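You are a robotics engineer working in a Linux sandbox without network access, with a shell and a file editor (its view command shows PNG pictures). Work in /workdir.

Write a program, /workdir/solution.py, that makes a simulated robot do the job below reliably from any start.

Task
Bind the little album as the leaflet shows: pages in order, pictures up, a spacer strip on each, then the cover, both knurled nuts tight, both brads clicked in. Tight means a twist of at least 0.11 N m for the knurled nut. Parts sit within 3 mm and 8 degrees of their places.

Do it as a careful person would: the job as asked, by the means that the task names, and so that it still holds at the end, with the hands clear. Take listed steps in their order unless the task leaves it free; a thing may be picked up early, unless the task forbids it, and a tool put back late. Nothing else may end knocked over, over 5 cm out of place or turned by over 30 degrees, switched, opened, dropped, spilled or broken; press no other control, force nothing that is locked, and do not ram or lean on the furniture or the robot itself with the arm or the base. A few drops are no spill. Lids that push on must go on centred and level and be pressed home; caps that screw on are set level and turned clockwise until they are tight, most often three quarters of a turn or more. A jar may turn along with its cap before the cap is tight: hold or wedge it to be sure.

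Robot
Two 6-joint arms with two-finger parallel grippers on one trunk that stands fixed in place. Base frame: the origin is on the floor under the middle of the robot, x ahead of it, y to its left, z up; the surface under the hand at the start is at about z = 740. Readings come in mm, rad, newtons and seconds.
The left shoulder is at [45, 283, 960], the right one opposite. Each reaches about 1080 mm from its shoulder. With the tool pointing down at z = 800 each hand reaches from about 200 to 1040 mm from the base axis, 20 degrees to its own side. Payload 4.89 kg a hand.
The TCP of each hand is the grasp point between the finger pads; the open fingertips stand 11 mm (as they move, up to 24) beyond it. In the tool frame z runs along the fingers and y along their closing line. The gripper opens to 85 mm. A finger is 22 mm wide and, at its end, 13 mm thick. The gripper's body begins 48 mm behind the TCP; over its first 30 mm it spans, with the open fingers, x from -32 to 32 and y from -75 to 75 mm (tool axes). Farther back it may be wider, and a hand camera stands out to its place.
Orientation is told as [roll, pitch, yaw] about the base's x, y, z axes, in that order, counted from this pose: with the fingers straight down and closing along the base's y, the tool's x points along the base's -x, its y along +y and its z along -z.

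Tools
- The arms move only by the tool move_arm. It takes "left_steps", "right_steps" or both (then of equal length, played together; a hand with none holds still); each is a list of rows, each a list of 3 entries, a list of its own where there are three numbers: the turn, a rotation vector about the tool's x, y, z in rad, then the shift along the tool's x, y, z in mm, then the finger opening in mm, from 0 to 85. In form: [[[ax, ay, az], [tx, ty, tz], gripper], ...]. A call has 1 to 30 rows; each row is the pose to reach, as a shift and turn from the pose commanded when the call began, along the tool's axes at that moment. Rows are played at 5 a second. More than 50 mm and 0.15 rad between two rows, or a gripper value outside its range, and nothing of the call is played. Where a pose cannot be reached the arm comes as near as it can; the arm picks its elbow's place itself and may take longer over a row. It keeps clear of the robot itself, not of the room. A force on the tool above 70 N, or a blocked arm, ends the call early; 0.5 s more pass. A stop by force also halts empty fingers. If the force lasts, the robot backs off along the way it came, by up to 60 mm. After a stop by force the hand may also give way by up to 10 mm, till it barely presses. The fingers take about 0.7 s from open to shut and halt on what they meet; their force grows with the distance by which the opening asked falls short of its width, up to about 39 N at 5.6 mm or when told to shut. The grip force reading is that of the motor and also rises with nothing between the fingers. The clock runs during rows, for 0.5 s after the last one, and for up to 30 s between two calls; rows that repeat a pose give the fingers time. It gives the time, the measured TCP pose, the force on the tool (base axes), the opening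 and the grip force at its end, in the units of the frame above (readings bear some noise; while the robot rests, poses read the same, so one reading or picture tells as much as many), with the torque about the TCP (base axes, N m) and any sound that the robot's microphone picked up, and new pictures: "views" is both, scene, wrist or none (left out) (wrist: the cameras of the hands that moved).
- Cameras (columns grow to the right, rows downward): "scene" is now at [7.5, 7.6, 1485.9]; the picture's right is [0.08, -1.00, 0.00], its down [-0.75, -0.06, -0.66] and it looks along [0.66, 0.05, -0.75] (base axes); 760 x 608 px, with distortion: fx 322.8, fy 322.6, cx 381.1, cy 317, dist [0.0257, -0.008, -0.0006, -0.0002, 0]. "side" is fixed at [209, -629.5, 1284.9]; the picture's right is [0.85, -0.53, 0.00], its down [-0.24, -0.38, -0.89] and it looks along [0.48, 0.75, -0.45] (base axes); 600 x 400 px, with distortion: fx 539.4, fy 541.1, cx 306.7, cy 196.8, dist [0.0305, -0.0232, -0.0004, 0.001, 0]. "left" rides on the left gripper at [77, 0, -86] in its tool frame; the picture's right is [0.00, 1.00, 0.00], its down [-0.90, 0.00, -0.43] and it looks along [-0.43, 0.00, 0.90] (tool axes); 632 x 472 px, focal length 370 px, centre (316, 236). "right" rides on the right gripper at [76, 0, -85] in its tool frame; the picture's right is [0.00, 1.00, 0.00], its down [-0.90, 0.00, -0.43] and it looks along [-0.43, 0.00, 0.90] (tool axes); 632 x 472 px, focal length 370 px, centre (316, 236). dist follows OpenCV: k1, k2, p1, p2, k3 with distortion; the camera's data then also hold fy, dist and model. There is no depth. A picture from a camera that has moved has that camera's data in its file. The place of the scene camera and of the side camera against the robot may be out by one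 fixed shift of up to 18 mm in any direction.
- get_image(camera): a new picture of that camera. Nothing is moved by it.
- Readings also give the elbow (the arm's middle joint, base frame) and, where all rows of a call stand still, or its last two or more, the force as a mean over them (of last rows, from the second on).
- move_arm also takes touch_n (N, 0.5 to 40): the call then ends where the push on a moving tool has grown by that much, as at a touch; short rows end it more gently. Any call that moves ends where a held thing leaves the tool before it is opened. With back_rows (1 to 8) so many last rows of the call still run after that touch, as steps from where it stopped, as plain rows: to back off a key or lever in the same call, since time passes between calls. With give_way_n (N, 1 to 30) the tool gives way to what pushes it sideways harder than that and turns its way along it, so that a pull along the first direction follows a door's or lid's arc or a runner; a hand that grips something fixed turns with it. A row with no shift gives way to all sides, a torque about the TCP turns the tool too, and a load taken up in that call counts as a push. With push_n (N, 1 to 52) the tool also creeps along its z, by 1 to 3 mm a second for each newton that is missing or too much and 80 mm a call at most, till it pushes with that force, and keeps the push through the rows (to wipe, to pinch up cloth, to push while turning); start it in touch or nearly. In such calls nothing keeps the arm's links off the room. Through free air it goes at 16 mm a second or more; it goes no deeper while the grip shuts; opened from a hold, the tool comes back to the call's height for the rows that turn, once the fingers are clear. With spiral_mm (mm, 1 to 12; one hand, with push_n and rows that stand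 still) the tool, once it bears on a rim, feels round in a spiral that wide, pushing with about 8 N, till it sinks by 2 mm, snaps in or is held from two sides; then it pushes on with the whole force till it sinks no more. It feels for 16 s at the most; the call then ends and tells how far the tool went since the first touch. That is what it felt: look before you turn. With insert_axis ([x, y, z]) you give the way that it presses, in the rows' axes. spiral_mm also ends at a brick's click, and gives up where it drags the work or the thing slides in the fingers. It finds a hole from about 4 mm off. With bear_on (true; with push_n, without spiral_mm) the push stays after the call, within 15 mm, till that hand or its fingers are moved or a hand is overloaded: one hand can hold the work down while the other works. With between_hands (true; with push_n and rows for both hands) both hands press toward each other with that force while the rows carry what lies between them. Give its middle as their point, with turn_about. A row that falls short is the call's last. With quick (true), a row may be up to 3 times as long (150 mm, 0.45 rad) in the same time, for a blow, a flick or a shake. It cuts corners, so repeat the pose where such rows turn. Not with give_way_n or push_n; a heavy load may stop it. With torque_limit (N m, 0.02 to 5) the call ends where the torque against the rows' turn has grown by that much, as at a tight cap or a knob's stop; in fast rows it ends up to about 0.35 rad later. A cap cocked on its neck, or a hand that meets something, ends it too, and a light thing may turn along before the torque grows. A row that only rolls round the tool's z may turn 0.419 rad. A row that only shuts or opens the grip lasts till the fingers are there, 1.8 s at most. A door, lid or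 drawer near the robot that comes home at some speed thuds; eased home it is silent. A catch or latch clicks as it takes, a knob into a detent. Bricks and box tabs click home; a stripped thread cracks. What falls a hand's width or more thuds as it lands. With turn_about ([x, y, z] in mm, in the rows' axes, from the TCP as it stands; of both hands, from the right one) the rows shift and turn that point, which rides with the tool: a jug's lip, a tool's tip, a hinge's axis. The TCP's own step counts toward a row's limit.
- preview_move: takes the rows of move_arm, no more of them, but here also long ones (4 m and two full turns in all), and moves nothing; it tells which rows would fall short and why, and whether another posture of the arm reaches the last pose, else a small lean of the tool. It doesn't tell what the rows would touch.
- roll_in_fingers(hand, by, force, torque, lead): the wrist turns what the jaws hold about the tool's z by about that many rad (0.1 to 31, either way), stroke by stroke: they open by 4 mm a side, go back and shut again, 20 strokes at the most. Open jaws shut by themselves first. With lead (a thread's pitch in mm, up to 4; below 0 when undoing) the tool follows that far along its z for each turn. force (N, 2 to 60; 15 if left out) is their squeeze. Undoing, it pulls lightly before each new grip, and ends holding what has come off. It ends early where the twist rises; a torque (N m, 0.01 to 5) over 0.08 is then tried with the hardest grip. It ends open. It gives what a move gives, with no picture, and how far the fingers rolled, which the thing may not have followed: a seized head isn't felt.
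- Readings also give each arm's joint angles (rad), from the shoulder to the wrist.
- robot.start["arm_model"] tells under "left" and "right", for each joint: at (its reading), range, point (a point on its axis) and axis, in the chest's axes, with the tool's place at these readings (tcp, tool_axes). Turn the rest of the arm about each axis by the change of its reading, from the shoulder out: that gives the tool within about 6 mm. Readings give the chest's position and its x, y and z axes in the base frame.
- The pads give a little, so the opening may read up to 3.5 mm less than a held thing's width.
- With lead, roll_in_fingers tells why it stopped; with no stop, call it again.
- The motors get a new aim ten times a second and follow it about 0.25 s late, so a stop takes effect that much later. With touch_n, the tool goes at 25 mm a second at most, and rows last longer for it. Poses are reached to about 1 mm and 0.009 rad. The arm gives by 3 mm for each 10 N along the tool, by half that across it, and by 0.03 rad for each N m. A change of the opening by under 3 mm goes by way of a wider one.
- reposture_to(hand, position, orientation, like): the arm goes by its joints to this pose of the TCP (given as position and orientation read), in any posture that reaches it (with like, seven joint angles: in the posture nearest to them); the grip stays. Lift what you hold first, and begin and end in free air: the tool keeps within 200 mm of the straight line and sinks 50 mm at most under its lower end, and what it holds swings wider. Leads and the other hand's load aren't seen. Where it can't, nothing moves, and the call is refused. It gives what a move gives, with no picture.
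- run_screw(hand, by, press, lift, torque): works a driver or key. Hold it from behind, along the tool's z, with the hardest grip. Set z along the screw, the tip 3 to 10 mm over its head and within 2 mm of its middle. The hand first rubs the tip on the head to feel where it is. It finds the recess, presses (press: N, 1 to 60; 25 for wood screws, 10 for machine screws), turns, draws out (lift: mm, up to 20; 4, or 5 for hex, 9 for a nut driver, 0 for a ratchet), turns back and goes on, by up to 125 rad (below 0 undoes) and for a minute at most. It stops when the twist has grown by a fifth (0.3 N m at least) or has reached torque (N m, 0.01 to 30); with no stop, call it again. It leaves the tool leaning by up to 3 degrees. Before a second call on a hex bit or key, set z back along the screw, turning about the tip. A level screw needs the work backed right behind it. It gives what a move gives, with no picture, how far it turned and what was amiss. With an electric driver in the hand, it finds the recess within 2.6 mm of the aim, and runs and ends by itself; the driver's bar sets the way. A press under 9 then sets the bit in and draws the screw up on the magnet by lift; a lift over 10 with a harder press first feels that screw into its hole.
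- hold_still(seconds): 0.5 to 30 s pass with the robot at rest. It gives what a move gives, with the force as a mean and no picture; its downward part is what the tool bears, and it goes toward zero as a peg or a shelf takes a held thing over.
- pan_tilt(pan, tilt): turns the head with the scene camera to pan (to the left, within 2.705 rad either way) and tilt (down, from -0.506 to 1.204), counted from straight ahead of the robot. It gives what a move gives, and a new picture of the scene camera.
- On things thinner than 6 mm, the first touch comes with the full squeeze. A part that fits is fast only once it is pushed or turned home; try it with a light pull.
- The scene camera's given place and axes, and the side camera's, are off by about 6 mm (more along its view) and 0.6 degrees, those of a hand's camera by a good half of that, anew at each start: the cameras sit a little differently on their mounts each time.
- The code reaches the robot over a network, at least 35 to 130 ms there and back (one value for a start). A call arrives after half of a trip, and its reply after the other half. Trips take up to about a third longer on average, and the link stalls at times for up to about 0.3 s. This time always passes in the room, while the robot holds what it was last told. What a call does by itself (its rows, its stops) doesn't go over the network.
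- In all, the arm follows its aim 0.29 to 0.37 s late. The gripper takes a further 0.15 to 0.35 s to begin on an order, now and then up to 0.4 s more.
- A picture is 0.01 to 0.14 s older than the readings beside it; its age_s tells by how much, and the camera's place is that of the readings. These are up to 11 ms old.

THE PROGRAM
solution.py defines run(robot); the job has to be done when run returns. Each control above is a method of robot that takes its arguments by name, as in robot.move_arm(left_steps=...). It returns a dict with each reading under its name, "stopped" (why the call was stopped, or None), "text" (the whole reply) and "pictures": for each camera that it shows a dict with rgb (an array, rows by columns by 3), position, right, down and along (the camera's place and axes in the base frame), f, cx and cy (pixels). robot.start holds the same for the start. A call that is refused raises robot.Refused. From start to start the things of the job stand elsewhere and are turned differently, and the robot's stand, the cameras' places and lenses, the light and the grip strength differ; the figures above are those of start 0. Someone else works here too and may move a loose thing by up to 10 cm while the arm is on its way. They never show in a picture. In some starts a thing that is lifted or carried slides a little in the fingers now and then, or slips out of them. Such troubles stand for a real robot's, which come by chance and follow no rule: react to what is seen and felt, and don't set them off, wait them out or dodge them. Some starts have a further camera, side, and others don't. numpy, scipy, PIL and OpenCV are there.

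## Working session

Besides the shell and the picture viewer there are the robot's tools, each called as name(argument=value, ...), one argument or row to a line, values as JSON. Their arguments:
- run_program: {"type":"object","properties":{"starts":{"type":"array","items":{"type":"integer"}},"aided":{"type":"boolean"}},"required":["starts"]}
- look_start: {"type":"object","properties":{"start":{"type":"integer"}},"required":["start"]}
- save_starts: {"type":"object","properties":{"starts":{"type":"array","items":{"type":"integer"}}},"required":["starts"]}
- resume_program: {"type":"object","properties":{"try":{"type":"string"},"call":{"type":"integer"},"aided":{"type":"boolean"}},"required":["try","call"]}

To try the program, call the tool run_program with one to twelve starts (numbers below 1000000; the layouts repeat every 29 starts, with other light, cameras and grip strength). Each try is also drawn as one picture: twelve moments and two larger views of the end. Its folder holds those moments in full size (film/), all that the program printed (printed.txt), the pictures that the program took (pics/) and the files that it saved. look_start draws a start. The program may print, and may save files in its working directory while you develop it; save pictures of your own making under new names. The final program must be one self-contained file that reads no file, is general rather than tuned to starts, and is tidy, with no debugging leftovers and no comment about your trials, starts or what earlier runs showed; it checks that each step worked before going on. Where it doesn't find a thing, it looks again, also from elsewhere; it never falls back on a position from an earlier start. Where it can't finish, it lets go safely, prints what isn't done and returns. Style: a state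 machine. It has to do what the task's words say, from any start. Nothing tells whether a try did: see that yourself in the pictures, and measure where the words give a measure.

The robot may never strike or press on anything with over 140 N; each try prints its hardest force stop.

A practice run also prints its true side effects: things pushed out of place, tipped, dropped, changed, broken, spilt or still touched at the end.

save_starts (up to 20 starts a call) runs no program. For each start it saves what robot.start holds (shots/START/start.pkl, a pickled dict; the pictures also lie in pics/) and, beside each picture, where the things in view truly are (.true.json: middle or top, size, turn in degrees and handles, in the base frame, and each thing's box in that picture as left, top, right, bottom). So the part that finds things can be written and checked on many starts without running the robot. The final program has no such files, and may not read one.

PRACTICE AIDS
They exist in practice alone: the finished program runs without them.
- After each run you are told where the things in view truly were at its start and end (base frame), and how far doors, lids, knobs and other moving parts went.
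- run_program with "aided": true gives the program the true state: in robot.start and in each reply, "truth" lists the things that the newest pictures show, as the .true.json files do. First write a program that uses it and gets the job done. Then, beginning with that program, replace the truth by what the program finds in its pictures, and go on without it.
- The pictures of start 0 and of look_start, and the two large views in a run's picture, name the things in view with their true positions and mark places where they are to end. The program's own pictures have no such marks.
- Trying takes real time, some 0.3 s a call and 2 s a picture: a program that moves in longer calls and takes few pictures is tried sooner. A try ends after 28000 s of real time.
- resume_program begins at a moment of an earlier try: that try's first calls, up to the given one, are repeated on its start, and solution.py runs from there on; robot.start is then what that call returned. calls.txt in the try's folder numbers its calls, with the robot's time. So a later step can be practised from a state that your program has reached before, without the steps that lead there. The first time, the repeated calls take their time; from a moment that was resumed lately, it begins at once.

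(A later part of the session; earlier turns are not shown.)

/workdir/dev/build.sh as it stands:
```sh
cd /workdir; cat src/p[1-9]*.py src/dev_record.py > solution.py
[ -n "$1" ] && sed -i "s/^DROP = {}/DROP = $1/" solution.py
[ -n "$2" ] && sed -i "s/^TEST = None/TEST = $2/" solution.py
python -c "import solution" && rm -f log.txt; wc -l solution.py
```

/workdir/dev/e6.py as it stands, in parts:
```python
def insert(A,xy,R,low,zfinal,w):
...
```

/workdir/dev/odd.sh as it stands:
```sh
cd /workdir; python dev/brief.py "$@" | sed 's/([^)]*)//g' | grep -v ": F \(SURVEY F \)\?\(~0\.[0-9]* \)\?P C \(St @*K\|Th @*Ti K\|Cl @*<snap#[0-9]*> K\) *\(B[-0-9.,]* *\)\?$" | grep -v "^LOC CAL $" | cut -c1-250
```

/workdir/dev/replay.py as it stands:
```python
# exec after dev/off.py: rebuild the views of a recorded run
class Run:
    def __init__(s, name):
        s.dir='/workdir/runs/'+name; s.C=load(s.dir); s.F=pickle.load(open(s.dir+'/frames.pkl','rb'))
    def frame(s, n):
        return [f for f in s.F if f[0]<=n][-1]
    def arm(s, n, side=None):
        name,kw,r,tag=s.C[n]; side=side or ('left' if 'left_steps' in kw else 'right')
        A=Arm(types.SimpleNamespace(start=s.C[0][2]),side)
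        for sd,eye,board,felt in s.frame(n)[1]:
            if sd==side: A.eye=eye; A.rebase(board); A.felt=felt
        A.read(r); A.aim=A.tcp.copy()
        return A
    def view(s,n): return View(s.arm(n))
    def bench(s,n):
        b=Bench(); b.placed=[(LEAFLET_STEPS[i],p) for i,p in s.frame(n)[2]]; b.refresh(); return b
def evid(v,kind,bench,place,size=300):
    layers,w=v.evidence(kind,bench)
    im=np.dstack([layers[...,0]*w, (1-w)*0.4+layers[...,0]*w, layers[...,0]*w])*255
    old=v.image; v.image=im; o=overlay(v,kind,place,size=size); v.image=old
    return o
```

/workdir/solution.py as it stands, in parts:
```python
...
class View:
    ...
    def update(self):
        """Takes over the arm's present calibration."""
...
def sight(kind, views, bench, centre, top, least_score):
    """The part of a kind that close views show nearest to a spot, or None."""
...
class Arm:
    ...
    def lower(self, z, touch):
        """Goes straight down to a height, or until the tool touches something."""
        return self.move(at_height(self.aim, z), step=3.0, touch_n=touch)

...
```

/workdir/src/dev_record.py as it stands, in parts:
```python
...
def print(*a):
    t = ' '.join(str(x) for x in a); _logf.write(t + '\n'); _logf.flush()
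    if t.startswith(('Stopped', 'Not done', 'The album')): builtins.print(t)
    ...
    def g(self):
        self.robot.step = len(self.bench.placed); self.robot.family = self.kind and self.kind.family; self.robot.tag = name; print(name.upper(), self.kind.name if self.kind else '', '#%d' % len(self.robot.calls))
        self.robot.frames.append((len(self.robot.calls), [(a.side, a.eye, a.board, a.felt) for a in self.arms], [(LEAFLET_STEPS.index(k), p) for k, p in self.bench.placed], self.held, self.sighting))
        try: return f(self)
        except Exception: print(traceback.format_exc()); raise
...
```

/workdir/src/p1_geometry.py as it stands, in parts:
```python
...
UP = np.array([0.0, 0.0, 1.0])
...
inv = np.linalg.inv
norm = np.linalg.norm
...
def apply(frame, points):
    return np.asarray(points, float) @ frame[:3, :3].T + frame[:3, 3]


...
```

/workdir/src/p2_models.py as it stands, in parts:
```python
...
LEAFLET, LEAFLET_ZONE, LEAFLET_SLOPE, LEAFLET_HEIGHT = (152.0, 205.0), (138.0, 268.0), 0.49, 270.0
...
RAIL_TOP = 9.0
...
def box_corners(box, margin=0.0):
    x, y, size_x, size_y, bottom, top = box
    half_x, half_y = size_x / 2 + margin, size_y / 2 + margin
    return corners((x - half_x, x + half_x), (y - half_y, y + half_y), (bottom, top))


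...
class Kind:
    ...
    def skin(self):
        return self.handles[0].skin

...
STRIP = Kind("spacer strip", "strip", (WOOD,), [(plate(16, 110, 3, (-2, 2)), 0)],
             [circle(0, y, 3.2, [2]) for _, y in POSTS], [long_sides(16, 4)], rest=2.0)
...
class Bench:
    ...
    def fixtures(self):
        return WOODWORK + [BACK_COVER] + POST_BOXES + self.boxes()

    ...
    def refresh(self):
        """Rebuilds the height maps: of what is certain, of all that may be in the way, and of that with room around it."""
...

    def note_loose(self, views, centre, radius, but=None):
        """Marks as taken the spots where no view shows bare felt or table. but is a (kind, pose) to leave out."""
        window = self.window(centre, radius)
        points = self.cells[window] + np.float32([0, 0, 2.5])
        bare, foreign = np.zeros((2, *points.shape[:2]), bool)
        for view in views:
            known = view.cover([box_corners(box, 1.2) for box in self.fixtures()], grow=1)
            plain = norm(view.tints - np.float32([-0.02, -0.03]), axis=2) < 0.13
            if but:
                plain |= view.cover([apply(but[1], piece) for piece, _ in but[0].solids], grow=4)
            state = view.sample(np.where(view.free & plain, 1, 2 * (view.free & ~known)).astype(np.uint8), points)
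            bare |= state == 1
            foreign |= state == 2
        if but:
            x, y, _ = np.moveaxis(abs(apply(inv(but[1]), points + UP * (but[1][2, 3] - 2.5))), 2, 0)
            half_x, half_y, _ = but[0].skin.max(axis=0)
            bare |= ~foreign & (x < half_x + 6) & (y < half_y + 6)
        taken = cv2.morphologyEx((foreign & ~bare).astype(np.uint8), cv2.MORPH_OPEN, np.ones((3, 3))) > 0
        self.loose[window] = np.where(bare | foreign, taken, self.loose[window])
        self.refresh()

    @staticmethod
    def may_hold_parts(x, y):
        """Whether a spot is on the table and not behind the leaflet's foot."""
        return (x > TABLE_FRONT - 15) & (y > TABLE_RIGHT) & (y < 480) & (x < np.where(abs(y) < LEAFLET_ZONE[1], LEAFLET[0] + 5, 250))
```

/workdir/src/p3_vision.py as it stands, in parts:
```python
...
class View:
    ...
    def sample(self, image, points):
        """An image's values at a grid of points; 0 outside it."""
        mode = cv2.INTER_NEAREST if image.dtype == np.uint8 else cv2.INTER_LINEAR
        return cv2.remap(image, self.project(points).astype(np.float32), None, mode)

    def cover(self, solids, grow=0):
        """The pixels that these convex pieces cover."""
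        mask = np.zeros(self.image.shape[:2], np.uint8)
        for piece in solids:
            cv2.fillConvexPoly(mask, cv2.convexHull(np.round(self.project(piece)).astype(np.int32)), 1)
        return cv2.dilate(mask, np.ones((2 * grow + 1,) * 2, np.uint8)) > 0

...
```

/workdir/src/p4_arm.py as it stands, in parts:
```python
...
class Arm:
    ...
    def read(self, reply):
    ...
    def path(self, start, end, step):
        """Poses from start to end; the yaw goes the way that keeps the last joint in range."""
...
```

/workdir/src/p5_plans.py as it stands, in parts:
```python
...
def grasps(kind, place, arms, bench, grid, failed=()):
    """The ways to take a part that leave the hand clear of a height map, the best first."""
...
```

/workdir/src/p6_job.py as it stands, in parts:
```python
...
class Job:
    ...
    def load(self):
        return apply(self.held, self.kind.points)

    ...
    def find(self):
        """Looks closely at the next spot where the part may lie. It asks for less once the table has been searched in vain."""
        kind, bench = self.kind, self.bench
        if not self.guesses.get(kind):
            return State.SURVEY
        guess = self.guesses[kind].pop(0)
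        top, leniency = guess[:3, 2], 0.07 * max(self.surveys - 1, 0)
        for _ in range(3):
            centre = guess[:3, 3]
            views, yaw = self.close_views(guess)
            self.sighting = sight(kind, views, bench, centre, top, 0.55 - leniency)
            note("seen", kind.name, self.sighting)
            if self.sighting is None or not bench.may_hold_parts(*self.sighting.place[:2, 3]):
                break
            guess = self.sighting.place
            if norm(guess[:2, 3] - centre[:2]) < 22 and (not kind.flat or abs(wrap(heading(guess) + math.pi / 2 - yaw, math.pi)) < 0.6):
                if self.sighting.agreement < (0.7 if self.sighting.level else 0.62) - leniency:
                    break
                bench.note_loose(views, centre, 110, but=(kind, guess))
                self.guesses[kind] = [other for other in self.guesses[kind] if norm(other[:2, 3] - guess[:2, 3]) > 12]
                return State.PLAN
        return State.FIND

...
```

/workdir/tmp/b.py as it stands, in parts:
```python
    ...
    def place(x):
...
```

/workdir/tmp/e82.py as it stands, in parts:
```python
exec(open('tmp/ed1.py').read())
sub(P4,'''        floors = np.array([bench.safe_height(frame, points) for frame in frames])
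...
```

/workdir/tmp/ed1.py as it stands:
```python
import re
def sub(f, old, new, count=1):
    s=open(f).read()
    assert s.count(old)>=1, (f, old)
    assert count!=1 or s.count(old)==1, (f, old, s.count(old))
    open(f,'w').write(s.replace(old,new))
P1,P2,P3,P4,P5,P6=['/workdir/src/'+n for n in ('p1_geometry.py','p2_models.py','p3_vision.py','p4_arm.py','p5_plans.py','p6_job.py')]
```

run_program(
  starts=[33,62,53,30,37,55],
  aided=true,
)

```text
start 33: the program ran to its end; ended at 1135 s after 481 calls; force stops 0; side effects: none; picture: runs/033_start33/film.png
truly, at the start (base frame, mm): red page middle [601.0, 200.0, 761.0], turned -90.0 degrees; spacer strip middle [531.0, -465.0, 749.0], turned -40.0 degrees; yellow page middle [498.0, 57.0, 761.0], turned -90.0 degrees; spacer strip middle [414.0, -112.0, 742.0], turned 93.0 degrees; blue page middle [704.0, 57.0, 761.0], turned -90.0 degrees; spacer strip middle [685.0, -485.0, 748.0], turned -80.0 degrees; green page middle [498.0, 200.0, 761.0], turned -90.0 degrees; spacer strip middle [614.0, -398.0, 751.0], turned -76.0 degrees; purple page middle [601.0, 57.0, 761.0], turned -90.0 degrees; spacer strip middle [723.0, -197.0, 760.0], turned -107.0 degrees; front cover middle [704.0, 200.0, 761.0], turned -90.0 degrees; knurled nut middle [577.0, -171.0, 755.0], turned 60.0 degrees; knurled nut middle [480.0, -121.0, 755.0], turned -17.0 degrees; daisy brad middle [757.0, -357.0, 757.0], turned -149.0 degrees; daisy brad middle [453.0, -428.0, 757.0], turned 136.0 degrees; back cover middle [633.0, -95.0, 778.0], turned -90.0 degrees
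truly, at the end (base frame, mm): red page middle [633.0, -95.0, 758.0], turned -90.0 degrees; spacer strip middle [653.0, -95.0, 781.0], turned 90.0 degrees; yellow page middle [633.0, -96.0, 765.0], turned -90.0 degrees; spacer strip middle [652.0, -95.0, 767.0], turned -90.0 degrees; blue page middle [633.0, -95.0, 772.0], turned -90.0 degrees; spacer strip middle [653.0, -95.0, 788.0], turned 90.0 degrees; green page middle [633.0, -96.0, 779.0], turned -90.0 degrees; spacer strip middle [653.0, -95.0, 774.0], turned -90.0 degrees; purple page middle [633.0, -96.0, 786.0], turned -89.0 degrees; spacer strip middle [653.0, -94.0, 760.0], turned -90.0 degrees; front cover middle [633.0, -95.0, 793.0], turned -90.0 degrees; knurled nut middle [653.0, -131.0, 801.0], turned 10.0 degrees; knurled nut middle [653.0, -59.0, 801.0], turned -101.0 degrees; daisy brad middle [619.0, -54.0, 798.0], turned 150.0 degrees; daisy brad middle [619.0, -136.0, 798.0], turned 150.0 degrees; folded teal baby t-shirt middle [608.0, -756.0, 770.0], turned -89.0 degrees
The album is bound.

start 62: the program ran to its end; ended at 1147 s after 509 calls; force stops 0; side effects: none; picture: runs/033_start62/film.png
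truly, at the start (base frame, mm): red page middle [601.0, 200.0, 761.0], turned -90.0 degrees; spacer strip middle [531.0, -465.0, 749.0], turned -40.0 degrees; yellow page middle [498.0, 57.0, 761.0], turned -90.0 degrees; spacer strip middle [414.0, -112.0, 742.0], turned 93.0 degrees; blue page middle [704.0, 57.0, 761.0], turned -90.0 degrees; spacer strip middle [685.0, -485.0, 748.0], turned -80.0 degrees; green page middle [498.0, 200.0, 761.0], turned -90.0 degrees; spacer strip middle [614.0, -398.0, 751.0], turned -76.0 degrees; purple page middle [601.0, 57.0, 761.0], turned -90.0 degrees; spacer strip middle [723.0, -197.0, 760.0], turned -107.0 degrees; front cover middle [704.0, 200.0, 761.0], turned -90.0 degrees; knurled nut middle [577.0, -171.0, 755.0], turned 60.0 degrees; knurled nut middle [480.0, -121.0, 755.0], turned -17.0 degrees; daisy brad middle [757.0, -357.0, 757.0], turned -149.0 degrees; daisy brad middle [453.0, -428.0, 757.0], turned 136.0 degrees; back cover middle [633.0, -95.0, 778.0], turned -90.0 degrees
truly, at the end (base frame, mm): red page middle [632.0, -97.0, 758.0], turned -90.0 degrees; spacer strip middle [652.0, -98.0, 781.0], turned -90.0 degrees; yellow page middle [633.0, -97.0, 765.0], turned -90.0 degrees; spacer strip middle [651.0, -98.0, 767.0], turned 90.0 degrees; blue page middle [632.0, -98.0, 772.0], turned -90.0 degrees; spacer strip middle [652.0, -97.0, 788.0], turned 90.0 degrees; green page middle [632.0, -97.0, 779.0], turned -90.0 degrees; spacer strip middle [652.0, -97.0, 774.0], turned -90.0 degrees; purple page middle [632.0, -96.0, 786.0], turned -90.0 degrees; spacer strip middle [652.0, -98.0, 760.0], turned -90.0 degrees; front cover middle [632.0, -96.0, 793.0], turned -90.0 degrees; knurled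 nut middle [652.0, -133.0, 801.0], turned -29.0 degrees; knurled nut middle [652.0, -61.0, 801.0], turned -103.0 degrees; daisy brad middle [618.0, -137.0, 798.0], turned 149.0 degrees; daisy brad middle [618.0, -55.0, 798.0], turned 150.0 degrees; folded teal baby t-shirt middle [607.0, -756.0, 770.0], turned -89.0 degrees
The album is bound.

start 53: the program ran to its end; ended at 1106 s after 496 calls; force stops 0; side effects: none; picture: runs/033_start53/film.png
truly, at the start (base frame, mm): red page middle [801.0, 200.0, 761.0], turned -90.0 degrees; spacer strip middle [807.0, -470.0, 749.0], turned -65.0 degrees; yellow page middle [698.0, 57.0, 761.0], turned -90.0 degrees; spacer strip middle [917.0, -92.0, 751.0], turned -65.0 degrees; blue page middle [904.0, 57.0, 761.0], turned -90.0 degrees; spacer strip middle [704.0, -241.0, 756.0], turned -112.0 degrees; green page middle [698.0, 200.0, 761.0], turned -90.0 degrees; spacer strip middle [895.0, -293.0, 757.0], turned 143.0 degrees; purple page middle [801.0, 57.0, 761.0], turned -90.0 degrees; spacer strip middle [932.0, -392.0, 751.0], turned -169.0 degrees; front cover middle [904.0, 200.0, 761.0], turned -90.0 degrees; knurled nut middle [701.0, -446.0, 755.0], turned -174.0 degrees; knurled nut middle [941.0, -271.0, 755.0], turned 77.0 degrees; daisy brad middle [680.0, -149.0, 757.0], turned -132.0 degrees; daisy brad middle [904.0, -473.0, 748.0], turned -130.0 degrees; album project board middle [793.0, -95.0, 750.0], turned -90.0 degrees
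truly, at the end (base frame, mm): red page middle [833.0, -94.0, 758.0], turned -90.0 degrees; spacer strip middle [853.0, -94.0, 788.0], turned -90.0 degrees; yellow page middle [834.0, -94.0, 765.0], turned -90.0 degrees; spacer strip middle [853.0, -93.0, 760.0], turned 90.0 degrees; blue page middle [833.0, -94.0, 772.0], turned -90.0 degrees; spacer strip middle [853.0, -94.0, 767.0], turned -90.0 degrees; green page middle [833.0, -94.0, 779.0], turned -90.0 degrees; spacer strip middle [853.0, -95.0, 774.0], turned -90.0 degrees; purple page middle [833.0, -95.0, 786.0], turned -90.0 degrees; spacer strip middle [854.0, -95.0, 781.0], turned -90.0 degrees; front cover middle [834.0, -94.0, 792.0], turned -90.0 degrees; knurled nut middle [854.0, -58.0, 801.0], turned 139.0 degrees; knurled nut middle [853.0, -130.0, 801.0], turned 7.0 degrees; daisy brad middle [820.0, -53.0, 798.0], turned -151.0 degrees; daisy brad middle [820.0, -135.0, 798.0], turned -151.0 degrees; folded teal baby t-shirt middle [808.0, -756.0, 770.0], turned -89.0 degrees
The album is bound.

start 30: the program ran to its end; ended at 1193 s after 527 calls; force stops 0; side effects: none; picture: runs/033_start30/film.png
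truly, at the start (base frame, mm): red page middle [801.0, 200.0, 761.0], turned -90.0 degrees; spacer strip middle [694.0, -96.0, 751.0], turned -32.0 degrees; yellow page middle [698.0, 57.0, 761.0], turned -90.0 degrees; spacer strip middle [654.0, -306.0, 751.0], turned 107.0 degrees; blue page middle [904.0, 57.0, 761.0], turned -90.0 degrees; spacer strip middle [699.0, -157.0, 751.0], turned 154.0 degrees; green page middle [698.0, 200.0, 761.0], turned -90.0 degrees; spacer strip middle [924.0, -90.0, 751.0], turned -75.0 degrees; purple page middle [801.0, 57.0, 761.0], turned -90.0 degrees; spacer strip middle [909.0, -300.0, 759.0], turned 31.0 degrees; front cover middle [904.0, 200.0, 761.0], turned -90.0 degrees; knurled nut middle [700.0, -412.0, 755.0], turned -145.0 degrees; knurled nut middle [913.0, -440.0, 755.0], turned -21.0 degrees; daisy brad middle [979.0, -226.0, 752.0], turned -87.0 degrees; daisy brad middle [645.0, -409.0, 757.0], turned -8.0 degrees
truly, at the end (base frame, mm): red page middle [834.0, -94.0, 758.0], turned -90.0 degrees; spacer strip middle [853.0, -94.0, 767.0], turned -90.0 degrees; yellow page middle [834.0, -93.0, 765.0], turned -90.0 degrees; spacer strip middle [853.0, -93.0, 788.0], turned 90.0 degrees; blue page middle [834.0, -93.0, 772.0], turned -90.0 degrees; spacer strip middle [853.0, -94.0, 774.0], turned 90.0 degrees; green page middle [833.0, -93.0, 779.0], turned -90.0 degrees; spacer strip middle [853.0, -94.0, 760.0], turned -90.0 degrees; purple page middle [834.0, -94.0, 786.0], turned -90.0 degrees; spacer strip middle [854.0, -94.0, 781.0], turned 90.0 degrees; front cover middle [834.0, -94.0, 793.0], turned -90.0 degrees; knurled nut middle [854.0, -57.0, 801.0], turned -179.0 degrees; knurled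 nut middle [854.0, -129.0, 801.0], turned -98.0 degrees; daisy brad middle [820.0, -135.0, 798.0], turned 89.0 degrees; daisy brad middle [820.0, -53.0, 798.0], turned -30.0 degrees; folded teal baby t-shirt middle [808.0, -756.0, 770.0], turned -89.0 degrees
The album is bound.

start 37: the program ran to its end; ended at 1195 s after 520 calls; force stops 0; side effects: none; picture: runs/033_start37/film.png
truly, at the start (base frame, mm): red page middle [801.0, 400.0, 761.0], turned -90.0 degrees; spacer strip middle [725.0, -283.0, 748.0], turned -94.0 degrees; yellow page middle [698.0, 257.0, 761.0], turned -90.0 degrees; spacer strip middle [928.0, -20.0, 756.0], turned -94.0 degrees; blue page middle [904.0, 257.0, 761.0], turned -90.0 degrees; spacer strip middle [851.0, -285.0, 747.0], turned -138.0 degrees; green page middle [698.0, 400.0, 761.0], turned -90.0 degrees; spacer strip middle [952.0, -209.0, 751.0], turned -56.0 degrees; purple page middle [801.0, 257.0, 761.0], turned -90.0 degrees; spacer strip middle [899.0, -155.0, 751.0], turned 75.0 degrees; front cover middle [904.0, 400.0, 761.0], turned -90.0 degrees; knurled nut middle [894.0, -3.0, 755.0], turned -34.0 degrees; knurled nut middle [705.0, -250.0, 755.0], turned 78.0 degrees; daisy brad middle [722.0, 140.0, 757.0], turned 28.0 degrees; daisy brad middle [842.0, -50.0, 757.0], turned -77.0 degrees
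truly, at the end (base frame, mm): red page middle [830.0, 105.0, 758.0], turned -90.0 degrees; spacer strip middle [851.0, 104.0, 788.0], turned -90.0 degrees; yellow page middle [831.0, 105.0, 765.0], turned -91.0 degrees; spacer strip middle [850.0, 104.0, 760.0], turned -91.0 degrees; blue page middle [831.0, 104.0, 772.0], turned -91.0 degrees; spacer strip middle [851.0, 104.0, 781.0], turned -92.0 degrees; green page middle [831.0, 104.0, 779.0], turned -90.0 degrees; spacer strip middle [852.0, 104.0, 774.0], turned 90.0 degrees; purple page middle [830.0, 104.0, 786.0], turned -90.0 degrees; spacer strip middle [851.0, 104.0, 767.0], turned 90.0 degrees; front cover middle [831.0, 104.0, 792.0], turned -90.0 degrees; knurled nut middle [850.0, 69.0, 801.0], turned -113.0 degrees; knurled nut middle [851.0, 141.0, 801.0], turned -20.0 degrees; daisy brad middle [817.0, 145.0, 798.0], turned 31.0 degrees; daisy brad middle [817.0, 63.0, 798.0], turned -30.0 degrees; folded teal baby t-shirt middle [807.0, -556.0, 770.0], turned -89.0 degrees
The album is bound.

start 55: the program ran to its end; ended at 1076 s after 431 calls; force stops 0; side effects: none; picture: runs/033_start55/film.png
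truly, at the start (base frame, mm): red page middle [801.0, 400.0, 761.0], turned -90.0 degrees; spacer strip middle [820.0, -247.0, 751.0], turned 129.0 degrees; yellow page middle [698.0, 257.0, 761.0], turned -90.0 degrees; spacer strip middle [681.0, 112.0, 751.0], turned 67.0 degrees; blue page middle [904.0, 257.0, 761.0], turned -90.0 degrees; spacer strip middle [734.0, 53.0, 751.0], turned -162.0 degrees; green page middle [698.0, 400.0, 761.0], turned -90.0 degrees; spacer strip middle [714.0, -67.0, 751.0], turned -99.0 degrees; purple page middle [801.0, 257.0, 761.0], turned -90.0 degrees; spacer strip middle [940.0, 57.0, 751.0], turned 63.0 degrees; front cover middle [904.0, 400.0, 761.0], turned -90.0 degrees; knurled nut middle [1013.0, -157.0, 746.0], turned -9.0 degrees; knurled nut middle [668.0, -179.0, 755.0], turned -107.0 degrees; daisy brad middle [949.0, -39.0, 757.0], turned -122.0 degrees; daisy brad middle [807.0, -145.0, 757.0], turned -99.0 degrees; album project board middle [793.0, 105.0, 750.0], turned -90.0 degrees
truly, at the end (base frame, mm): red page middle [832.0, 104.0, 758.0], turned -90.0 degrees; spacer strip middle [852.0, 105.0, 788.0], turned 90.0 degrees; yellow page middle [832.0, 104.0, 765.0], turned -90.0 degrees; spacer strip middle [851.0, 104.0, 774.0], turned 90.0 degrees; blue page middle [833.0, 104.0, 772.0], turned -90.0 degrees; spacer strip middle [851.0, 105.0, 760.0], turned -90.0 degrees; green page middle [832.0, 105.0, 779.0], turned -90.0 degrees; spacer strip middle [853.0, 104.0, 781.0], turned -89.0 degrees; purple page middle [832.0, 105.0, 786.0], turned -90.0 degrees; spacer strip middle [853.0, 104.0, 767.0], turned 90.0 degrees; front cover middle [832.0, 104.0, 793.0], turned -90.0 degrees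; knurled nut middle [1013.0, -157.0, 746.0], turned -9.0 degrees; knurled nut middle [852.0, 68.0, 801.0], turned -180.0 degrees; daisy brad middle [948.0, -40.0, 757.0], turned -122.0 degrees; daisy brad middle [806.0, -146.0, 757.0], turned -99.0 degrees; folded teal baby t-shirt middle [807.0, -556.0, 770.0], turned -89.0 degrees
Stopped in SURVEY: no knurled nut was found
Not done: knurled nut, daisy brad, daisy brad
```

```bash
cd /workdir; grep -n "seen knurled\|survey knurled" runs/033_start55/log.txt runs/025_start84/log.txt | cut -c1-260; python - <<'EOF'
import json,glob,numpy as np
for s in range(29):
    T={}
    for f in glob.glob(f'/workdir/shots/{s}/pics/*.true.json'):
        for t in json.load(open(f))['things']: T[t['name'],tuple(t['centre'])]=t
    B=np.array([t for t in T.values() if t['name']=='purple page'][0]['centre'])+[32,-152,-12.]
    L=[(np.round(np.array(t['centre'])-B)[:2].tolist(),t['yaw'],t.get('size')) for t in T.values() if 'leaflet' in t['name']]
    far=[(t['name'][-5:],np.round(np.array(t['centre'])-B)[:2].tolist()) for t in T.values() if t['name'] in('knurled nut','daisy brad','spacer strip') and t['centre'][0]-B[0]>130]
    print(s,L,far)
EOF
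```

```text
runs/033_start55/log.txt:499: * survey knurled nut [(0.87, array([-165. , -284.5])), (0.66, array([ 183., -268.]))]
runs/033_start55/log.txt:504: * seen knurled nut at [-164.63 -284.45    6.  ] yaw -0.78 tilt 0.00 level True agr 0.95
runs/033_start55/log.txt:523: * seen knurled nut at [-119.85 -150.43    6.  ] yaw 0.00 tilt 0.00 level True agr 0.88
runs/033_start55/log.txt:611: * seen knurled nut at [ 181.59 -260.73   -3.  ] yaw 0.00 tilt 0.00 level True agr 0.92
runs/033_start55/log.txt:621: * survey knurled nut [(0.64, array([ 183., -268.]))]
runs/033_start55/log.txt:628: * seen knurled nut at [ 181.55 -260.48   -3.  ] yaw -0.00 tilt 0.00 level True agr 0.91
runs/033_start55/log.txt:638: * survey knurled nut [(0.68, array([ 175.5, -268. ]))]
runs/033_start55/log.txt:644: * seen knurled nut at [ 181.61 -260.6    -3.  ] yaw 0.00 tilt 0.00 level True agr 0.92
runs/033_start55/log.txt:654: * survey knurled nut [(0.71, array([ 175.5, -268. ]))]
runs/033_start55/log.txt:661: * seen knurled nut at [ 181.24 -260.73   -3.  ] yaw -0.57 tilt 0.00 level True agr 0.91
runs/033_start55/log.txt:671: * survey knurled nut [(0.61, array([ 183., -268.]))]
runs/033_start55/log.txt:678: * seen knurled nut at [ 181.56 -260.72   -3.  ] yaw 0.00 tilt 0.00 level True agr 0.92
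runs/025_start84/log.txt:419: * survey knurled nut [(0.92, array([ 181.5, -262. ])), (0.9, array([-165., -283.]))]
runs/025_start84/log.txt:424: * seen knurled nut at [ 179.49 -262.28   -3.  ] yaw -0.00 tilt 0.00 level True agr 0.91
runs/025_start84/log.txt:444: * seen knurled nut at [ -19.88 -149.91    6.  ] yaw 0.00 tilt 0.00 level True agr 0.97
runs/025_start84/log.txt:527: * seen knurled nut at [-166.07 -283.3     6.  ] yaw 0.00 tilt 0.00 level True agr 0.98
runs/025_start84/log.txt:547: * seen knurled nut at [-120.56 -149.3     6.  ] yaw -2.35 tilt 0.00 level True agr 0.96
0 [] []
1 [] [(' brad', [146.0, -131.0])]
2 [] []
3 [] []
4 [] []
5 [] []
6 [] []
7 [] []
8 [] []
9 [] [('strip', [136.0, -294.0])]
10 [] []
11 [] []
12 [] []
13 [] []
14 [] []
15 [] [('d nut', [142.0, -290.0])]
16 [] [('d nut', [135.0, -239.0])]
17 [] []
18 [] [('strip', [140.0, -279.0])]
19 [] []
20 [] []
21 [] []
22 [] []
23 [] []
24 [] []
25 [] []
26 [] [('d nut', [180.0, -262.0])]
27 [] [(' brad', [131.0, -281.0])]
28 [] []
```

```bash
cd /workdir; cat > tmp/e83.py <<'EOF'
exec(open('tmp/ed1.py').read())
sub(P6,'''            if self.sighting is None or not bench.may_hold_parts(*self.sighting.place[:2, 3]):
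                break
            guess = self.sighting.place
''','''            if self.sighting is None:
                break
            guess = self.sighting.place
            on_table = self.sighting.level and guess[2, 3] < kind.rest and guess[0, 3] > LEAFLET[0]
            if not (on_table or bench.may_hold_parts(*guess[:2, 3])):
                break
''')
EOF
python tmp/e83.py; sh dev/build.sh; sh dev/odd.sh 033_start33 033_start62 033_start53 033_start30 033_start37 032_start41 032_start40 032_start45 032_start50; timeout 300 python tmp/t9.py 26
```

```text
1924 solution.py
== 033_start33
#49 spacer: F ~0.16 P ASIDE F P C St K  
#98 spacer: F DRAG F PUSH F P ASIDE F P C St K  
#212 spacer: F ~0.23 P ASIDE F P C St K  
#263 spacer: F ~0.26 P ASIDE F P C St K  
#481 daisy: FIN The album is bound. cpu 122.621246177 
== 033_start62
#47 spacer: F ~0.15 P ASIDE F P C St K  
#100 spacer: F DRAG F PUSH F P ASIDE F P C St K  
#211 spacer: F ~0.26 P ASIDE LOST#222 F ~0.24 ~0.22 P ASIDE F P C St K  
#275 spacer: F ~0.21 P ASIDE F P C St K  
#509 daisy: FIN The album is bound. cpu 129.19504531500002 
== 033_start53
#49 spacer: F P ASIDE F P C St @K  
#108 spacer: F ~0.09 P ASIDE F P C St K  
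#163 spacer: F ~0.89 P ASIDE F P C St K  
#258 spacer: F ~0.27 P ASIDE LOST#268 F P C St K  
#496 daisy: FIN The album is bound. cpu 110.70527113200001 
== 033_start30
#48 spacer: F P ASIDE F P C St K  
#204 spacer: F ~0.11 P ASIDE F P C St K  
#446 daisy: F ~2.60 P ASIDE F P ASIDE F ~1.52 P ASIDE F ~0.56 P C Cl <snap#500> K  
#527 daisy: FIN The album is bound. cpu 124.948222378 
== 033_start37
#50 spacer: F ~0.68 P ASIDE F P C St K  
#100 spacer: F P ASIDE F P C St K  
#153 spacer: F P ASIDE F P C St K  
#204 spacer: F ~0.29 P ASIDE F P C St @K B-2.1,-0.8  
#258 spacer: F ~0.29 P ASIDE F P C St @K  
#316 knurle: F SURVEY F P ASIDE F P C Th @Ti K  
#404 knurle: F P ASIDE F P C Th Ti K  
#520 daisy: FIN The album is bound. cpu 125.300373756 
== 032_start41
#46 spacer: F P C St @LOST#61 K B0.0,1.0  
#126 spacer: F P F P F P F P ASIDE F P C St K  
#199 spacer: F ~1.57 P ASIDE F P C St K  
#464 daisy: FIN The album is bound. cpu 116.87771237800001 
== 032_start40
#213 spacer: F ~0.28 P ASIDE F P C St K  
#263 knurle: F SURVEY F ~0.54 P ASIDE F P C Th Ti K  
#441 daisy: FIN The album is bound. cpu 110.101404634 
== 032_start45
#202 spacer: F ~0.34 P ASIDE F P C St @K  
#254 knurle: F SURVEY F P ASIDE F P C Th Ti K  
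#438 daisy: FIN The album is bound. cpu 117.36251568200001 
== 032_start50
#383 daisy: FIN The album is bound. cpu 99.31372075 
26 [833. 105.] r:L s:L y:L s:Rl0.4>-90,-20>L b:L s:L g:L s:L p:L s:R>-10,-150>L f:L n:!Rl0.4>-10,-150>L n:R>-120,-150>L r:Rl0.4>-10,-150>R r:R>-10,-150>L 53s
```

```bash
cd /workdir; awk '/^FIND spacer strip #126/,/^SET_ASIDE/' runs/032_start41/log.txt | cut -c1-230 | grep -v "views': 'wrist'} \[.*w 2[78]" | head -50; echo; awk '/^STACK spacer strip/{c++} c==1' runs/032_start41/log.txt | head -12 | cut -c1-330
```

```text
FIND spacer strip #126
   #126 t343 l n14 g28  [481.6, 394.2, 969.4] [0.004, 0.002, 0.004] w 28.0 0.0 F [0.1, 0.9, -0.7] Tz 0.0 
 * seen spacer strip at [-175.85 -124.32    2.  ] yaw 2.81 tilt 0.00 level True agr 0.96
PLAN spacer strip #129
 * plan right at [-183.5  -146.49   25.41] ang [ 1.24  0.09 -0.03] w 16.0 open 22.0 cost 8.5 -> seat [20.   0.  24.5] yaw 3.14 tilt 0.00
PICK spacer strip #129
   #129 t351 r n4 g22 {'views': 'wrist'} [498.3, -193.2, 801.0] [-0.002, -0.097, 1.239] w 22.0 0.2 F [0.3, 0.3, 0.1] Tz -0.01 
 * before [0.52 0.43 0.  ] 0.000 0.989
   #130 t353 r n2 g22  [498.7, -192.4, 802.2] [-0.002, -0.097, 1.239] w 22.0 0.0 F [-0.4, -0.2, -0.5] Tz 0.0 
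   #131 t355 r n10 g22 {'touch_n': 3} [498.0, -191.5, 779.3] [0.0, -0.097, 1.237] w 22.0 0.1 F [-0.1, 0.3, -0.6] Tz 0.01 ['stopped in row 10 (right hand): the force on the tool changed by as much as was asked; the commanded pose n
FIND spacer strip #132
   #132 t356 r n2 g22  [497.3, -191.3, 797.9] [-0.002, -0.097, 1.239] w 22.0 0.1 F [-0.4, 0.0, 0.6] Tz 0.0 
 * seen spacer strip at [-175.76 -124.28    2.  ] yaw 2.81 tilt 0.00 level True agr 0.96
PLAN spacer strip #135
 * plan right at [-174.99 -122.06   25.41] ang [ 1.24 -0.09  0.03] w 16.0 open 22.0 cost 6.2 -> seat [20.   0.  24.5] yaw 3.14 tilt 0.00
PICK spacer strip #135
   #135 t363 r n4 g22 {'views': 'wrist'} [504.2, -168.3, 803.1] [-0.002, 0.098, 1.238] w 21.9 0.1 F [0.0, -0.4, 0.5] Tz -0.01 
 * before [0.24 0.14 0.  ] 0.002 0.991
   #136 t364 r n2 g22  [506.6, -167.4, 802.2] [0.0, 0.098, 1.238] w 21.9 0.0 F [0.7, -0.1, 0.3] Tz -0.02 
   #137 t366 r n10 g22 {'touch_n': 3} [506.7, -167.5, 797.5] [-0.002, 0.098, 1.238] w 21.9 0.1 F [-0.4, -0.1, 1.1] Tz -0.01 ['stopped in row 4 (right hand): the force on the tool changed by as much as was asked; the commanded pose
FIND spacer strip #138
 * seen spacer strip at [-175.74 -124.37    2.  ] yaw 2.81 tilt 0.00 level True agr 0.95
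PLAN spacer strip #140
 * plan right at [-177.34 -129.     26.14] ang [ 1.24  0.19 -0.07] w 16.0 open 28.0 cost 3.3 -> seat [20.   0.  24.5] yaw 3.14 tilt 0.00
PICK spacer strip #140
 * before [0.25 0.37 0.  ] 0.000 0.989
   #141 t373 r n2 g28  [504.3, -174.2, 802.2] [0.0, -0.195, 1.243] w 28.0 0.0 F [0.1, -0.2, 1.0] Tz 0.01 
   #142 t375 r n10 g28 {'touch_n': 3} [504.5, -174.1, 796.4] [0.0, -0.195, 1.243] w 28.0 0.0 F [0.3, 0.6, 0.4] Tz 0.0 ['stopped in row 4 (right hand): the force on the tool changed by as much as was asked; the commanded pose now l
FIND spacer strip #143
 * seen spacer strip at [-175.78 -124.42    2.  ] yaw 2.81 tilt 0.00 level True agr 0.97
PLAN spacer strip #145
 * plan right at [-188.78 -162.25   24.77] ang [1.24 0.   0.  ] w 16.0 open 28.0 cost 8.3 -> ASIDE [-140.  -50.    2.] yaw 2.04 tilt 0.00
PICK spacer strip #145
 * before [0.32 0.45 0.  ] 0.000 0.989
   #146 t383 r n2 g28  [492.4, -206.8, 801.8] [0.0, -0.002, 1.237] w 28.0 0.0 F [1.5, 0.2, 0.1] Tz 0.0 
   #147 t386 r n10 g28 {'touch_n': 3} [491.6, -206.6, 774.2] [0.002, -0.002, 1.237] w 28.0 0.1 F [0.4, -0.1, 0.8] Tz -0.03 
   #148 t387 r n2 g28  [492.6, -207.7, 773.3] [0.0, -0.002, 1.237] w 28.0 0.2 F [-0.3, 0.6, 0.1] Tz -0.01 
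   #149 t388 r n2 g28  [492.4, -206.5, 773.4] [0.0, -0.002, 1.237] w 28.0 0.1 F [-0.3, 0.1, 0.0] Tz -0.01 
   #150 t390 r n1 g0  [492.4, -206.4, 773.4] [-0.002, 0.007, 1.238] w 16.0 35.6 F [-0.4, 0.0, -0.6] Tz -0.05 
SET_ASIDE spacer strip #151

STACK spacer strip #58
   #58 t165 r n18 g8 {'touch_n': 4} [703.0, -44.0, 820.8] [-0.002, 0.0, -1.572] w 16.2 30.6 F [-0.2, -0.8, -0.2] Tz -0.05 ['stopped in row 8 (right hand): the force on the tool changed by as much as was asked; the commanded pose now l']
   #59 t167 r n5 g8 {'push_n': 6} [703.2, -43.9, 820.6] [0.0, -0.002, -1.572] w 16.2 31.1 F [-0.6, 0.2, 5.5] Tz 0.0 
   #60 t168 r n12 g8 {'touch_n': 4} [703.4, -44.0, 820.7] [-0.002, 0.0, -1.572] w 16.2 31.0 F [-0.5, 0.4, 1.5] Tz -0.02 ['stopped in row 2 (right hand): the force on the tool changed by as much as was asked; the commanded pose now l']
   #61 t182 r n5 g8 {'push_n': 6, 'spiral_mm': 3} [703.4, -44.7, 785.9] [0.004, 0.007, -1.574] w 8.1 0.1 F [1.2, 0.2, 0.6] Tz -0.01 ['the right tool went since the first touch: [-0.1, -0.6, 0.8]', 'stopped in row 5 (right hand): the held thing left the tool; the commanded pose is now the measured one']
   #62 t184 r n1 g24  [703.3, -44.7, 785.8] [0.004, 0.007, -1.574] w 23.9 0.1 F [0.0, -0.2, 0.7] Tz 0.02 
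CHECK spacer strip #63
   #63 t185 r n2 g24  [703.3, -44.6, 807.1] [0.004, 0.009, -1.574] w 23.9 0.3 F [-0.3, 0.8, -0.5] Tz -0.01 
   #64 t186 r n3 g0  [706.0, -43.3, 845.0] [-0.002, 0.002, -1.574] w 0.1 27.4 F [0.0, -0.1, -0.6] Tz 0.0 
   #65 t191 r n22 g0 {'touch_n': 3} [705.6, -44.9, 785.7] [-0.002, 0.002, -1.574] w 0.1 26.4 F [-0.3, 0.0, 0.7] Tz 0.01 ['stopped in row 22 (right hand): the force on the tool changed by as much as was asked; the commanded pose now ']
   #66 t192 r n2 g0  [705.6, -44.6, 813.8] [0.0, 0.002, -1.574] w 0.1 27.2 F [-0.2, 0.6, -0.4] Tz 0.02 
   #67 t194 r n4 g28 {'views': 'wrist'} [705.2, -79.7, 870.2] [0.0, 0.004, -1.574] w 28.1 0.0 F [-0.4, -0.5, -0.2] Tz 0.0 
```

```bash
cd /workdir; cat > tmp/t85.py <<'EOF'
import re,glob
for f in sorted(glob.glob('runs/02[5-9]*/log.txt')+glob.glob('runs/03*/log.txt')):
    st=''
    for l in open(f):
        if re.match('[A-Z]',l): st=l.split()[0]
        m=re.search(r'#(\d+) t\d+ (.) n(\d+) g(\d+) \{.touch_n.: 3\} (\[.*?\]) (\[.*?\]).*stopped in row (\d+)',l)
        if m and st=='PICK' and int(m[3])-int(m[7])>2: print(f[5:-8],*m.groups())
EOF
python tmp/t85.py; python - <<'EOF'
import sys; sys.path.insert(0,'/workdir/dev')
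from rec import *
C=load('/workdir/runs/032_start41')
for n in (136,137,142): print(C[n][2]['text'][:900]); print()
EOF
python dev/rec.py runs/032_start41 3 0.66 - 129 135 140
```

```text
026_start72 56 r 22 22 [749.0, -136.7, 799.0] [0.002, 0.0, 1.375] 16
026_start86 528 r 20 31 [810.9, 2.3, 798.9] [-0.002, -0.391, 1.086] 15
030_start76 428 r 26 33 [930.4, -222.1, 801.2] [-0.016, -0.25, 0.004] 22
032_start41 137 r 10 22 [506.7, -167.5, 797.5] [-0.002, 0.098, 1.238] 4
032_start41 142 r 10 28 [504.5, -174.1, 796.4] [0.0, -0.195, 1.243] 4
time_s: 364.2
left_position: [481.4, 394.2, 969.4]
left_orientation: [0.005, 0.002, 0.004]
left_wrist_force: [-0.7, -0.2, -0.1]
left_wrist_torque: [0.0, 0.0, 0.05]
left_grip_width: 28.0
left_grip_force: 0.0
left_joint angles: [-0.258, -0.124, 0.0, 2.143, 2.019, 1.576, -0.255]
left_elbow: [11.6, 399.3, 1384.2]
right_position: [506.6, -167.4, 802.2]
right_orientation: [0.0, 0.098, 1.238]
right_wrist_force: [0.7, -0.1, 0.3]
right_wrist_torque: [0.01, -0.01, -0.02]
right_grip_width: 21.9
right_grip_force: 0.0
right_joint angles: [0.29, 0.398, 0.0, 2.056, 2.398, 1.651, -0.946]
right_elbow: [217.4, -366.1, 1352.3]
right joints allow a turn about the tool's z of: [4.014, -2.094]
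chest position: [0.1, -0.2, 960.1]
chest axes: [[1.0, 0.0, 0.0], [0.0, 1.0, 0.0], [0.0, 0.0, 1.0]]
head pan, tilt: [-0.061, 0.869]

time_s: 365.7
left_position: [481.4, 394.2, 969.4]
left_orientation: [0.005, 0.002, 0.004]
left_wrist_force: [0.1, 0.7, 0.5]
left_wrist_torque: [0.0, -0.02, 0.01]
left_grip_width: 28.0
left_grip_force: 0.0
left_joint angles: [-0.258, -0.124, 0.0, 2.143, 2.019, 1.576, -0.255]
left_elbow: [11.6, 399.3, 1384.2]
right_position: [506.7, -167.5, 797.5]
right_orientation: [-0.002, 0.098, 1.238]
right_wrist_force: [-0.4, -0.1, 1.1]
right_wrist_torque: [0.04, 0.01, -0.01]
right_grip_width: 21.9
right_grip_force: 0.1
right_joint angles: [0.29, 0.408, 0.0, 2.059, 2.41, 1.651, -0.946]
right_elbow: [220.4, -364.4, 1349.7]
right joints allow a turn about the tool's z of: [4.014, -2.094]
chest position: [0.1, -0.2, 960.1]
chest axes: [[1.0, 0.0, 0.0], [0.0, 1.0, 0.0], [0.0, 0.0, 1.0]]
head pan, tilt: [-0.061, 0.869]
stopped in row 4 (right hand): the force on the tool changed by as much as was asked; t

time_s: 374.8
left_position: [481.5, 394.3, 969.4]
left_orientation: [0.005, 0.002, 0.004]
left_wrist_force: [0.0, 0.2, -0.1]
left_wrist_torque: [-0.01, 0.02, 0.03]
left_grip_width: 28.0
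left_grip_force: 0.2
left_joint angles: [-0.258, -0.124, 0.0, 2.143, 2.019, 1.576, -0.255]
left_elbow: [11.6, 399.3, 1384.2]
right_position: [504.5, -174.1, 796.4]
right_orientation: [0.0, -0.195, 1.243]
right_wrist_force: [0.3, 0.6, 0.4]
right_wrist_torque: [0.0, -0.02, 0.0]
right_grip_width: 28.0
right_grip_force: 0.0
right_joint angles: [0.152, 0.358, 0.0, 2.231, 2.679, 1.398, -1.082]
right_elbow: [203.7, -390.4, 1358.1]
right joints allow a turn about the tool's z of: [4.014, -1.92]
chest position: [0.1, -0.2, 960.1]
chest axes: [[1.0, 0.0, 0.0], [0.0, 1.0, 0.0], [0.0, 0.0, 1.0]]
head pan, tilt: [-0.061, 0.869]
stopped in row 4 (right hand): the force on the tool changed by as much as was asked; the 
```

View /workdir/tmp/m.png

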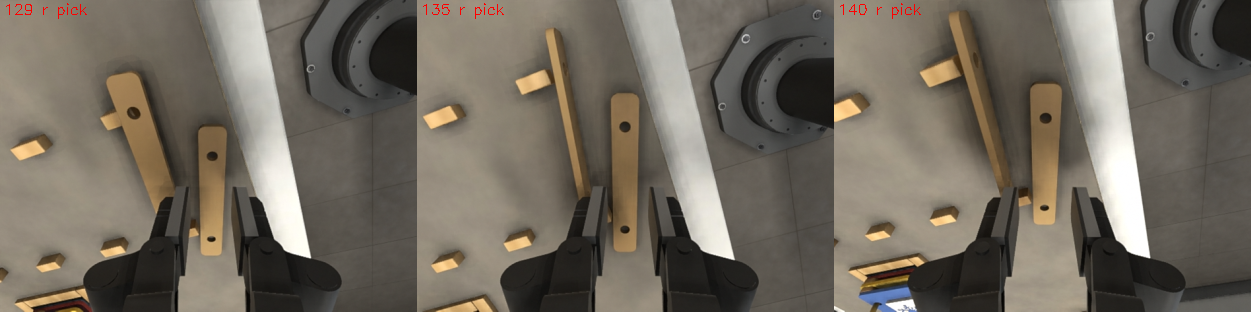

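```bash
cd /workdir; cat > tmp/e84.py <<'EOF'
exec(open('tmp/ed1.py').read())
s=open(P2).read()
a=s.index('    def note_loose('); b=s.index('    @staticmethod\n    def may_hold_parts')
s=s[:a]+'''    def note_loose(self, views, centre, radius, but=None):
        """Marks as taken the spots where no view shows bare felt or table, on the floor or on the pegs.

        but is a (kind, pose) to leave out."""
        window = self.window(centre, radius)
        levels = [self.cells[window] + np.float32([0, 0, z]) for z in (2.5, RAIL_TOP + 2.5)]
        bare, foreign = np.zeros((2, 2, *levels[0].shape[:2]), bool)
        for view in views:
            known = view.cover([box_corners(box, 1.2) for box in self.fixtures()], grow=1)
            plain = norm(view.tints - np.float32([-0.02, -0.03]), axis=2) < 0.13
            if but:
                plain |= view.cover([apply(but[1], piece) for piece, _ in but[0].solids], grow=4)
            states = np.where(view.free & plain, 1, 2 * (view.free & ~known)).astype(np.uint8)
            state = np.array([view.sample(states, points) for points in levels])
            bare |= state == 1
            foreign |= state == 2
        if but:
            x, y, _ = np.moveaxis(abs(apply(inv(but[1]), levels[0] + UP * (but[1][2, 3] - 2.5))), 2, 0)
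            half_x, half_y, _ = but[0].skin.max(axis=0)
            bare |= ~foreign & (x < half_x + 6) & (y < half_y + 6)
        taken = np.any([cv2.morphologyEx(np.uint8(level), cv2.MORPH_OPEN, np.ones((3, 3))) for level in foreign & ~bare], axis=0)
        self.loose[window] = np.where((bare | foreign)[0], taken, self.loose[window] | taken)
        self.refresh()

'''+s[b:]
open(P2,'w').write(s)
EOF
cat > tmp/t86.py <<'EOF'
exec(open('/workdir/dev/off.py').read()); exec(open('/workdir/dev/replay.py').read())
R=Run('032_start41'); b=R.bench(129); 
sv=[n for n,(nm,kw,r,tag) in enumerate(R.C[:40]) if tag=='survey' and 'views' in kw]
b.note_loose([R.view(n) for n in sv],np.zeros(3),700); m0=b.loose.copy()
P=R.frame(129)[4]; b.note_loose([R.view(127),R.view(128)],P[:3,3],110,but=(STRIP,P))
arms=[R.arm(128,x) for x in('right','left')]
g=grasps(STRIP,P,arms,b,b.cautious); print([(x.frame[:2,3],x.opening,round(x.cost,1)) for x in g[:4]])
im=np.dstack([b.loose*255,m0*120,(b.fixed>1)*200]).astype(np.uint8)[60:480,250:760][::-1,::-1]
cv2.imwrite(sys.argv[1],im[:,:,::-1])
EOF
python tmp/t86.py tmp/a.png; python tmp/e84.py; python tmp/t86.py tmp/b.png; python -c "
import cv2,numpy as np
cv2.imwrite('tmp/m.png',np.hstack([cv2.imread('tmp/a.png'),cv2.imread('tmp/b.png')]))"
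```

```text
[(array([-188.9 , -162.13]), np.float64(27.999999999999996), np.float64(8.2)), (array([-183.5 , -146.49]), np.float64(21.999999999999996), np.float64(8.5)), (array([-189.73, -164.54]), np.float64(27.999999999999996), np.float64(8.7)), (array([-188.9 , -162.13]), np.float64(27.999999999999996), np.float64(9.1))]
[(array([-189.73, -164.54]), np.float64(21.999999999999996), np.float64(10.2)), (array([-189.73, -164.54]), np.float64(21.999999999999996), np.float64(11.1)), (array([-188.9 , -162.13]), np.float64(21.999999999999996), np.float64(11.5)), (array([-189.73, -164.54]), np.float64(21.999999999999996), np.float64(12.1))]
```

View /workdir/tmp/m.png

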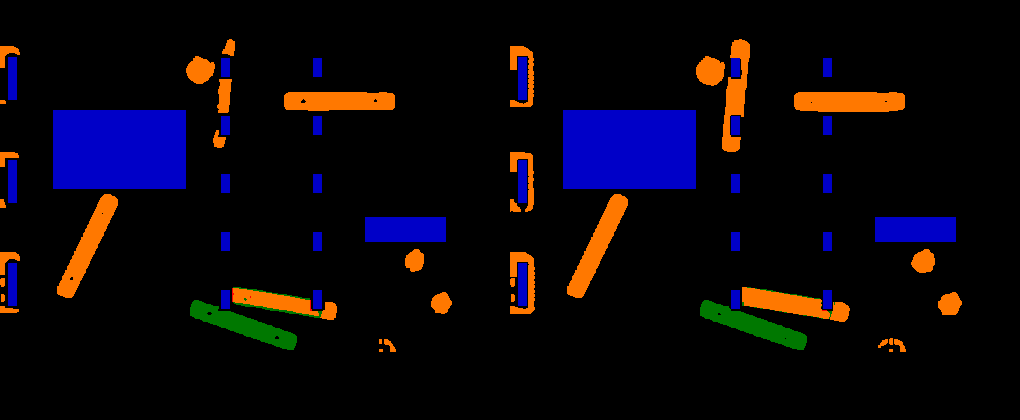

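```bash
cd /workdir; cat > src/p0_doc.txt <<'EOF'
"""Binds the little album: five pages, a spacer strip on each, the cover, two knurled nuts and two brads.

The head camera finds the project board, and each hand camera then measures it. For every step the part is
looked for, measured from two sides, taken, brought to the album, put in its place and checked by touch and
by sight. A part that lies badly is first set aside or slid into the open; one that was moved or dropped is
looked for again. The steps are the states of the class Job at the end of this file.
"""

EOF
cat > dev/final.py <<'EOF'
import glob,re,ast,collections
src=open('src/p0_doc.txt').read()+'\n\n\n'.join(open(f).read().strip('\n') for f in sorted(glob.glob('src/p[1-9]*.py')))+'\n'
src=''.join(l for l in src.splitlines(True) if not re.match(r'\s*note\(',l))
open('solution.py','w').write(src)
t=ast.parse(src); uses=collections.Counter(); defs=set()
for n in ast.walk(t):
    if isinstance(n,ast.Name): (uses.update([n.id]) if isinstance(n.ctx,ast.Load) else defs.add(n.id))
    elif isinstance(n,ast.Attribute): (uses.update([n.attr]) if isinstance(n.ctx,ast.Load) else defs.add(n.attr))
    elif isinstance(n,(ast.FunctionDef,ast.ClassDef)): defs.add(n.name)
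    elif isinstance(n,ast.arg): defs.add(n.arg)
    elif isinstance(n,ast.alias): defs.add(n.name)
states=[s.lower() for s in re.findall(r'(\w+) = enum.auto',src)]
print('unused',[d for d in defs if not uses[d] and d not in states and not d.startswith('_')])
print(len(src.splitlines()),'lines; longest',max(map(len,src.splitlines())), '; over 130:',sum(len(l)>130 for l in src.splitlines()))
EOF
python dev/final.py; python -c "import solution"; grep -n "print(\|open(\|note(" solution.py; python -m pyflakes solution.py 2>&1 | head -5; awk 'length>130' solution.py | head -40
```

```text
unused ['torque', 'numpy']
1838 lines; longest 137 ; over 130: 10
1405:                print(f"Stopped in {state.name}: {trouble}")
1822:        print("The album is bound.")
1827:        print("Not done:", ", ".join(kind.name for kind in left))
python3.13: No module named pyflakes
        return (x > TABLE_FRONT - 15) & (y > TABLE_RIGHT) & (y < 480) & (x < np.where(abs(y) < LEAFLET_ZONE[1], LEAFLET[0] + 5, 250))
        scaled = least_squares(lambda s: np.r_[misses(s * spread), 0.3 * s], x / spread, loss="soft_l1" if reach > 4 else "cauchy",
        inside, around = (abs(x) < 5.5) & (abs(y) < 53), (abs(x) > 12) & (abs(x) < 18) & (abs(y) < 53) | (abs(x) < 6) & (abs(y) > 58)
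    yaws = np.arange(0, math.pi * (1 if kind is STRIP else 2), math.pi / 30 if kind is STRIP else math.pi / 18) if kind.flat else [0.0]
                slopes = np.array([(self.misses(moved(x + np.eye(6)[k] * probes[k]), blur) - residual) / probes[k] for k in moving])
    leans = [(0.0, 0.0)] + [(lean, k * 2 * math.pi / count) for lean, count in ((0.55, 8), (1.05, 10), (1.57, 12)) for k in range(count)]
    for grasp, held, seat in sorted(pairs, key=lambda pair: pair[0].cost + effort(pair[0].arm, pair[0].frame, pair[2] @ inv(pair[1]))):
    motions += [pose(length * spin(way + heading(place))[0]) for length in range(90, 600, 40) for way in np.arange(4) * math.pi / 2]
            if norm(guess[:2, 3] - centre[:2]) < 22 and (not kind.flat or abs(wrap(heading(guess) + math.pi / 2 - yaw, math.pi)) < 0.6):
        if not self.feed(frame[2, 3] + lift, 2.0, 6) and self.arm.holds and self.arm.tcp[2, 3] - frame[2, 3] > min(under_shoulder, 13):
```

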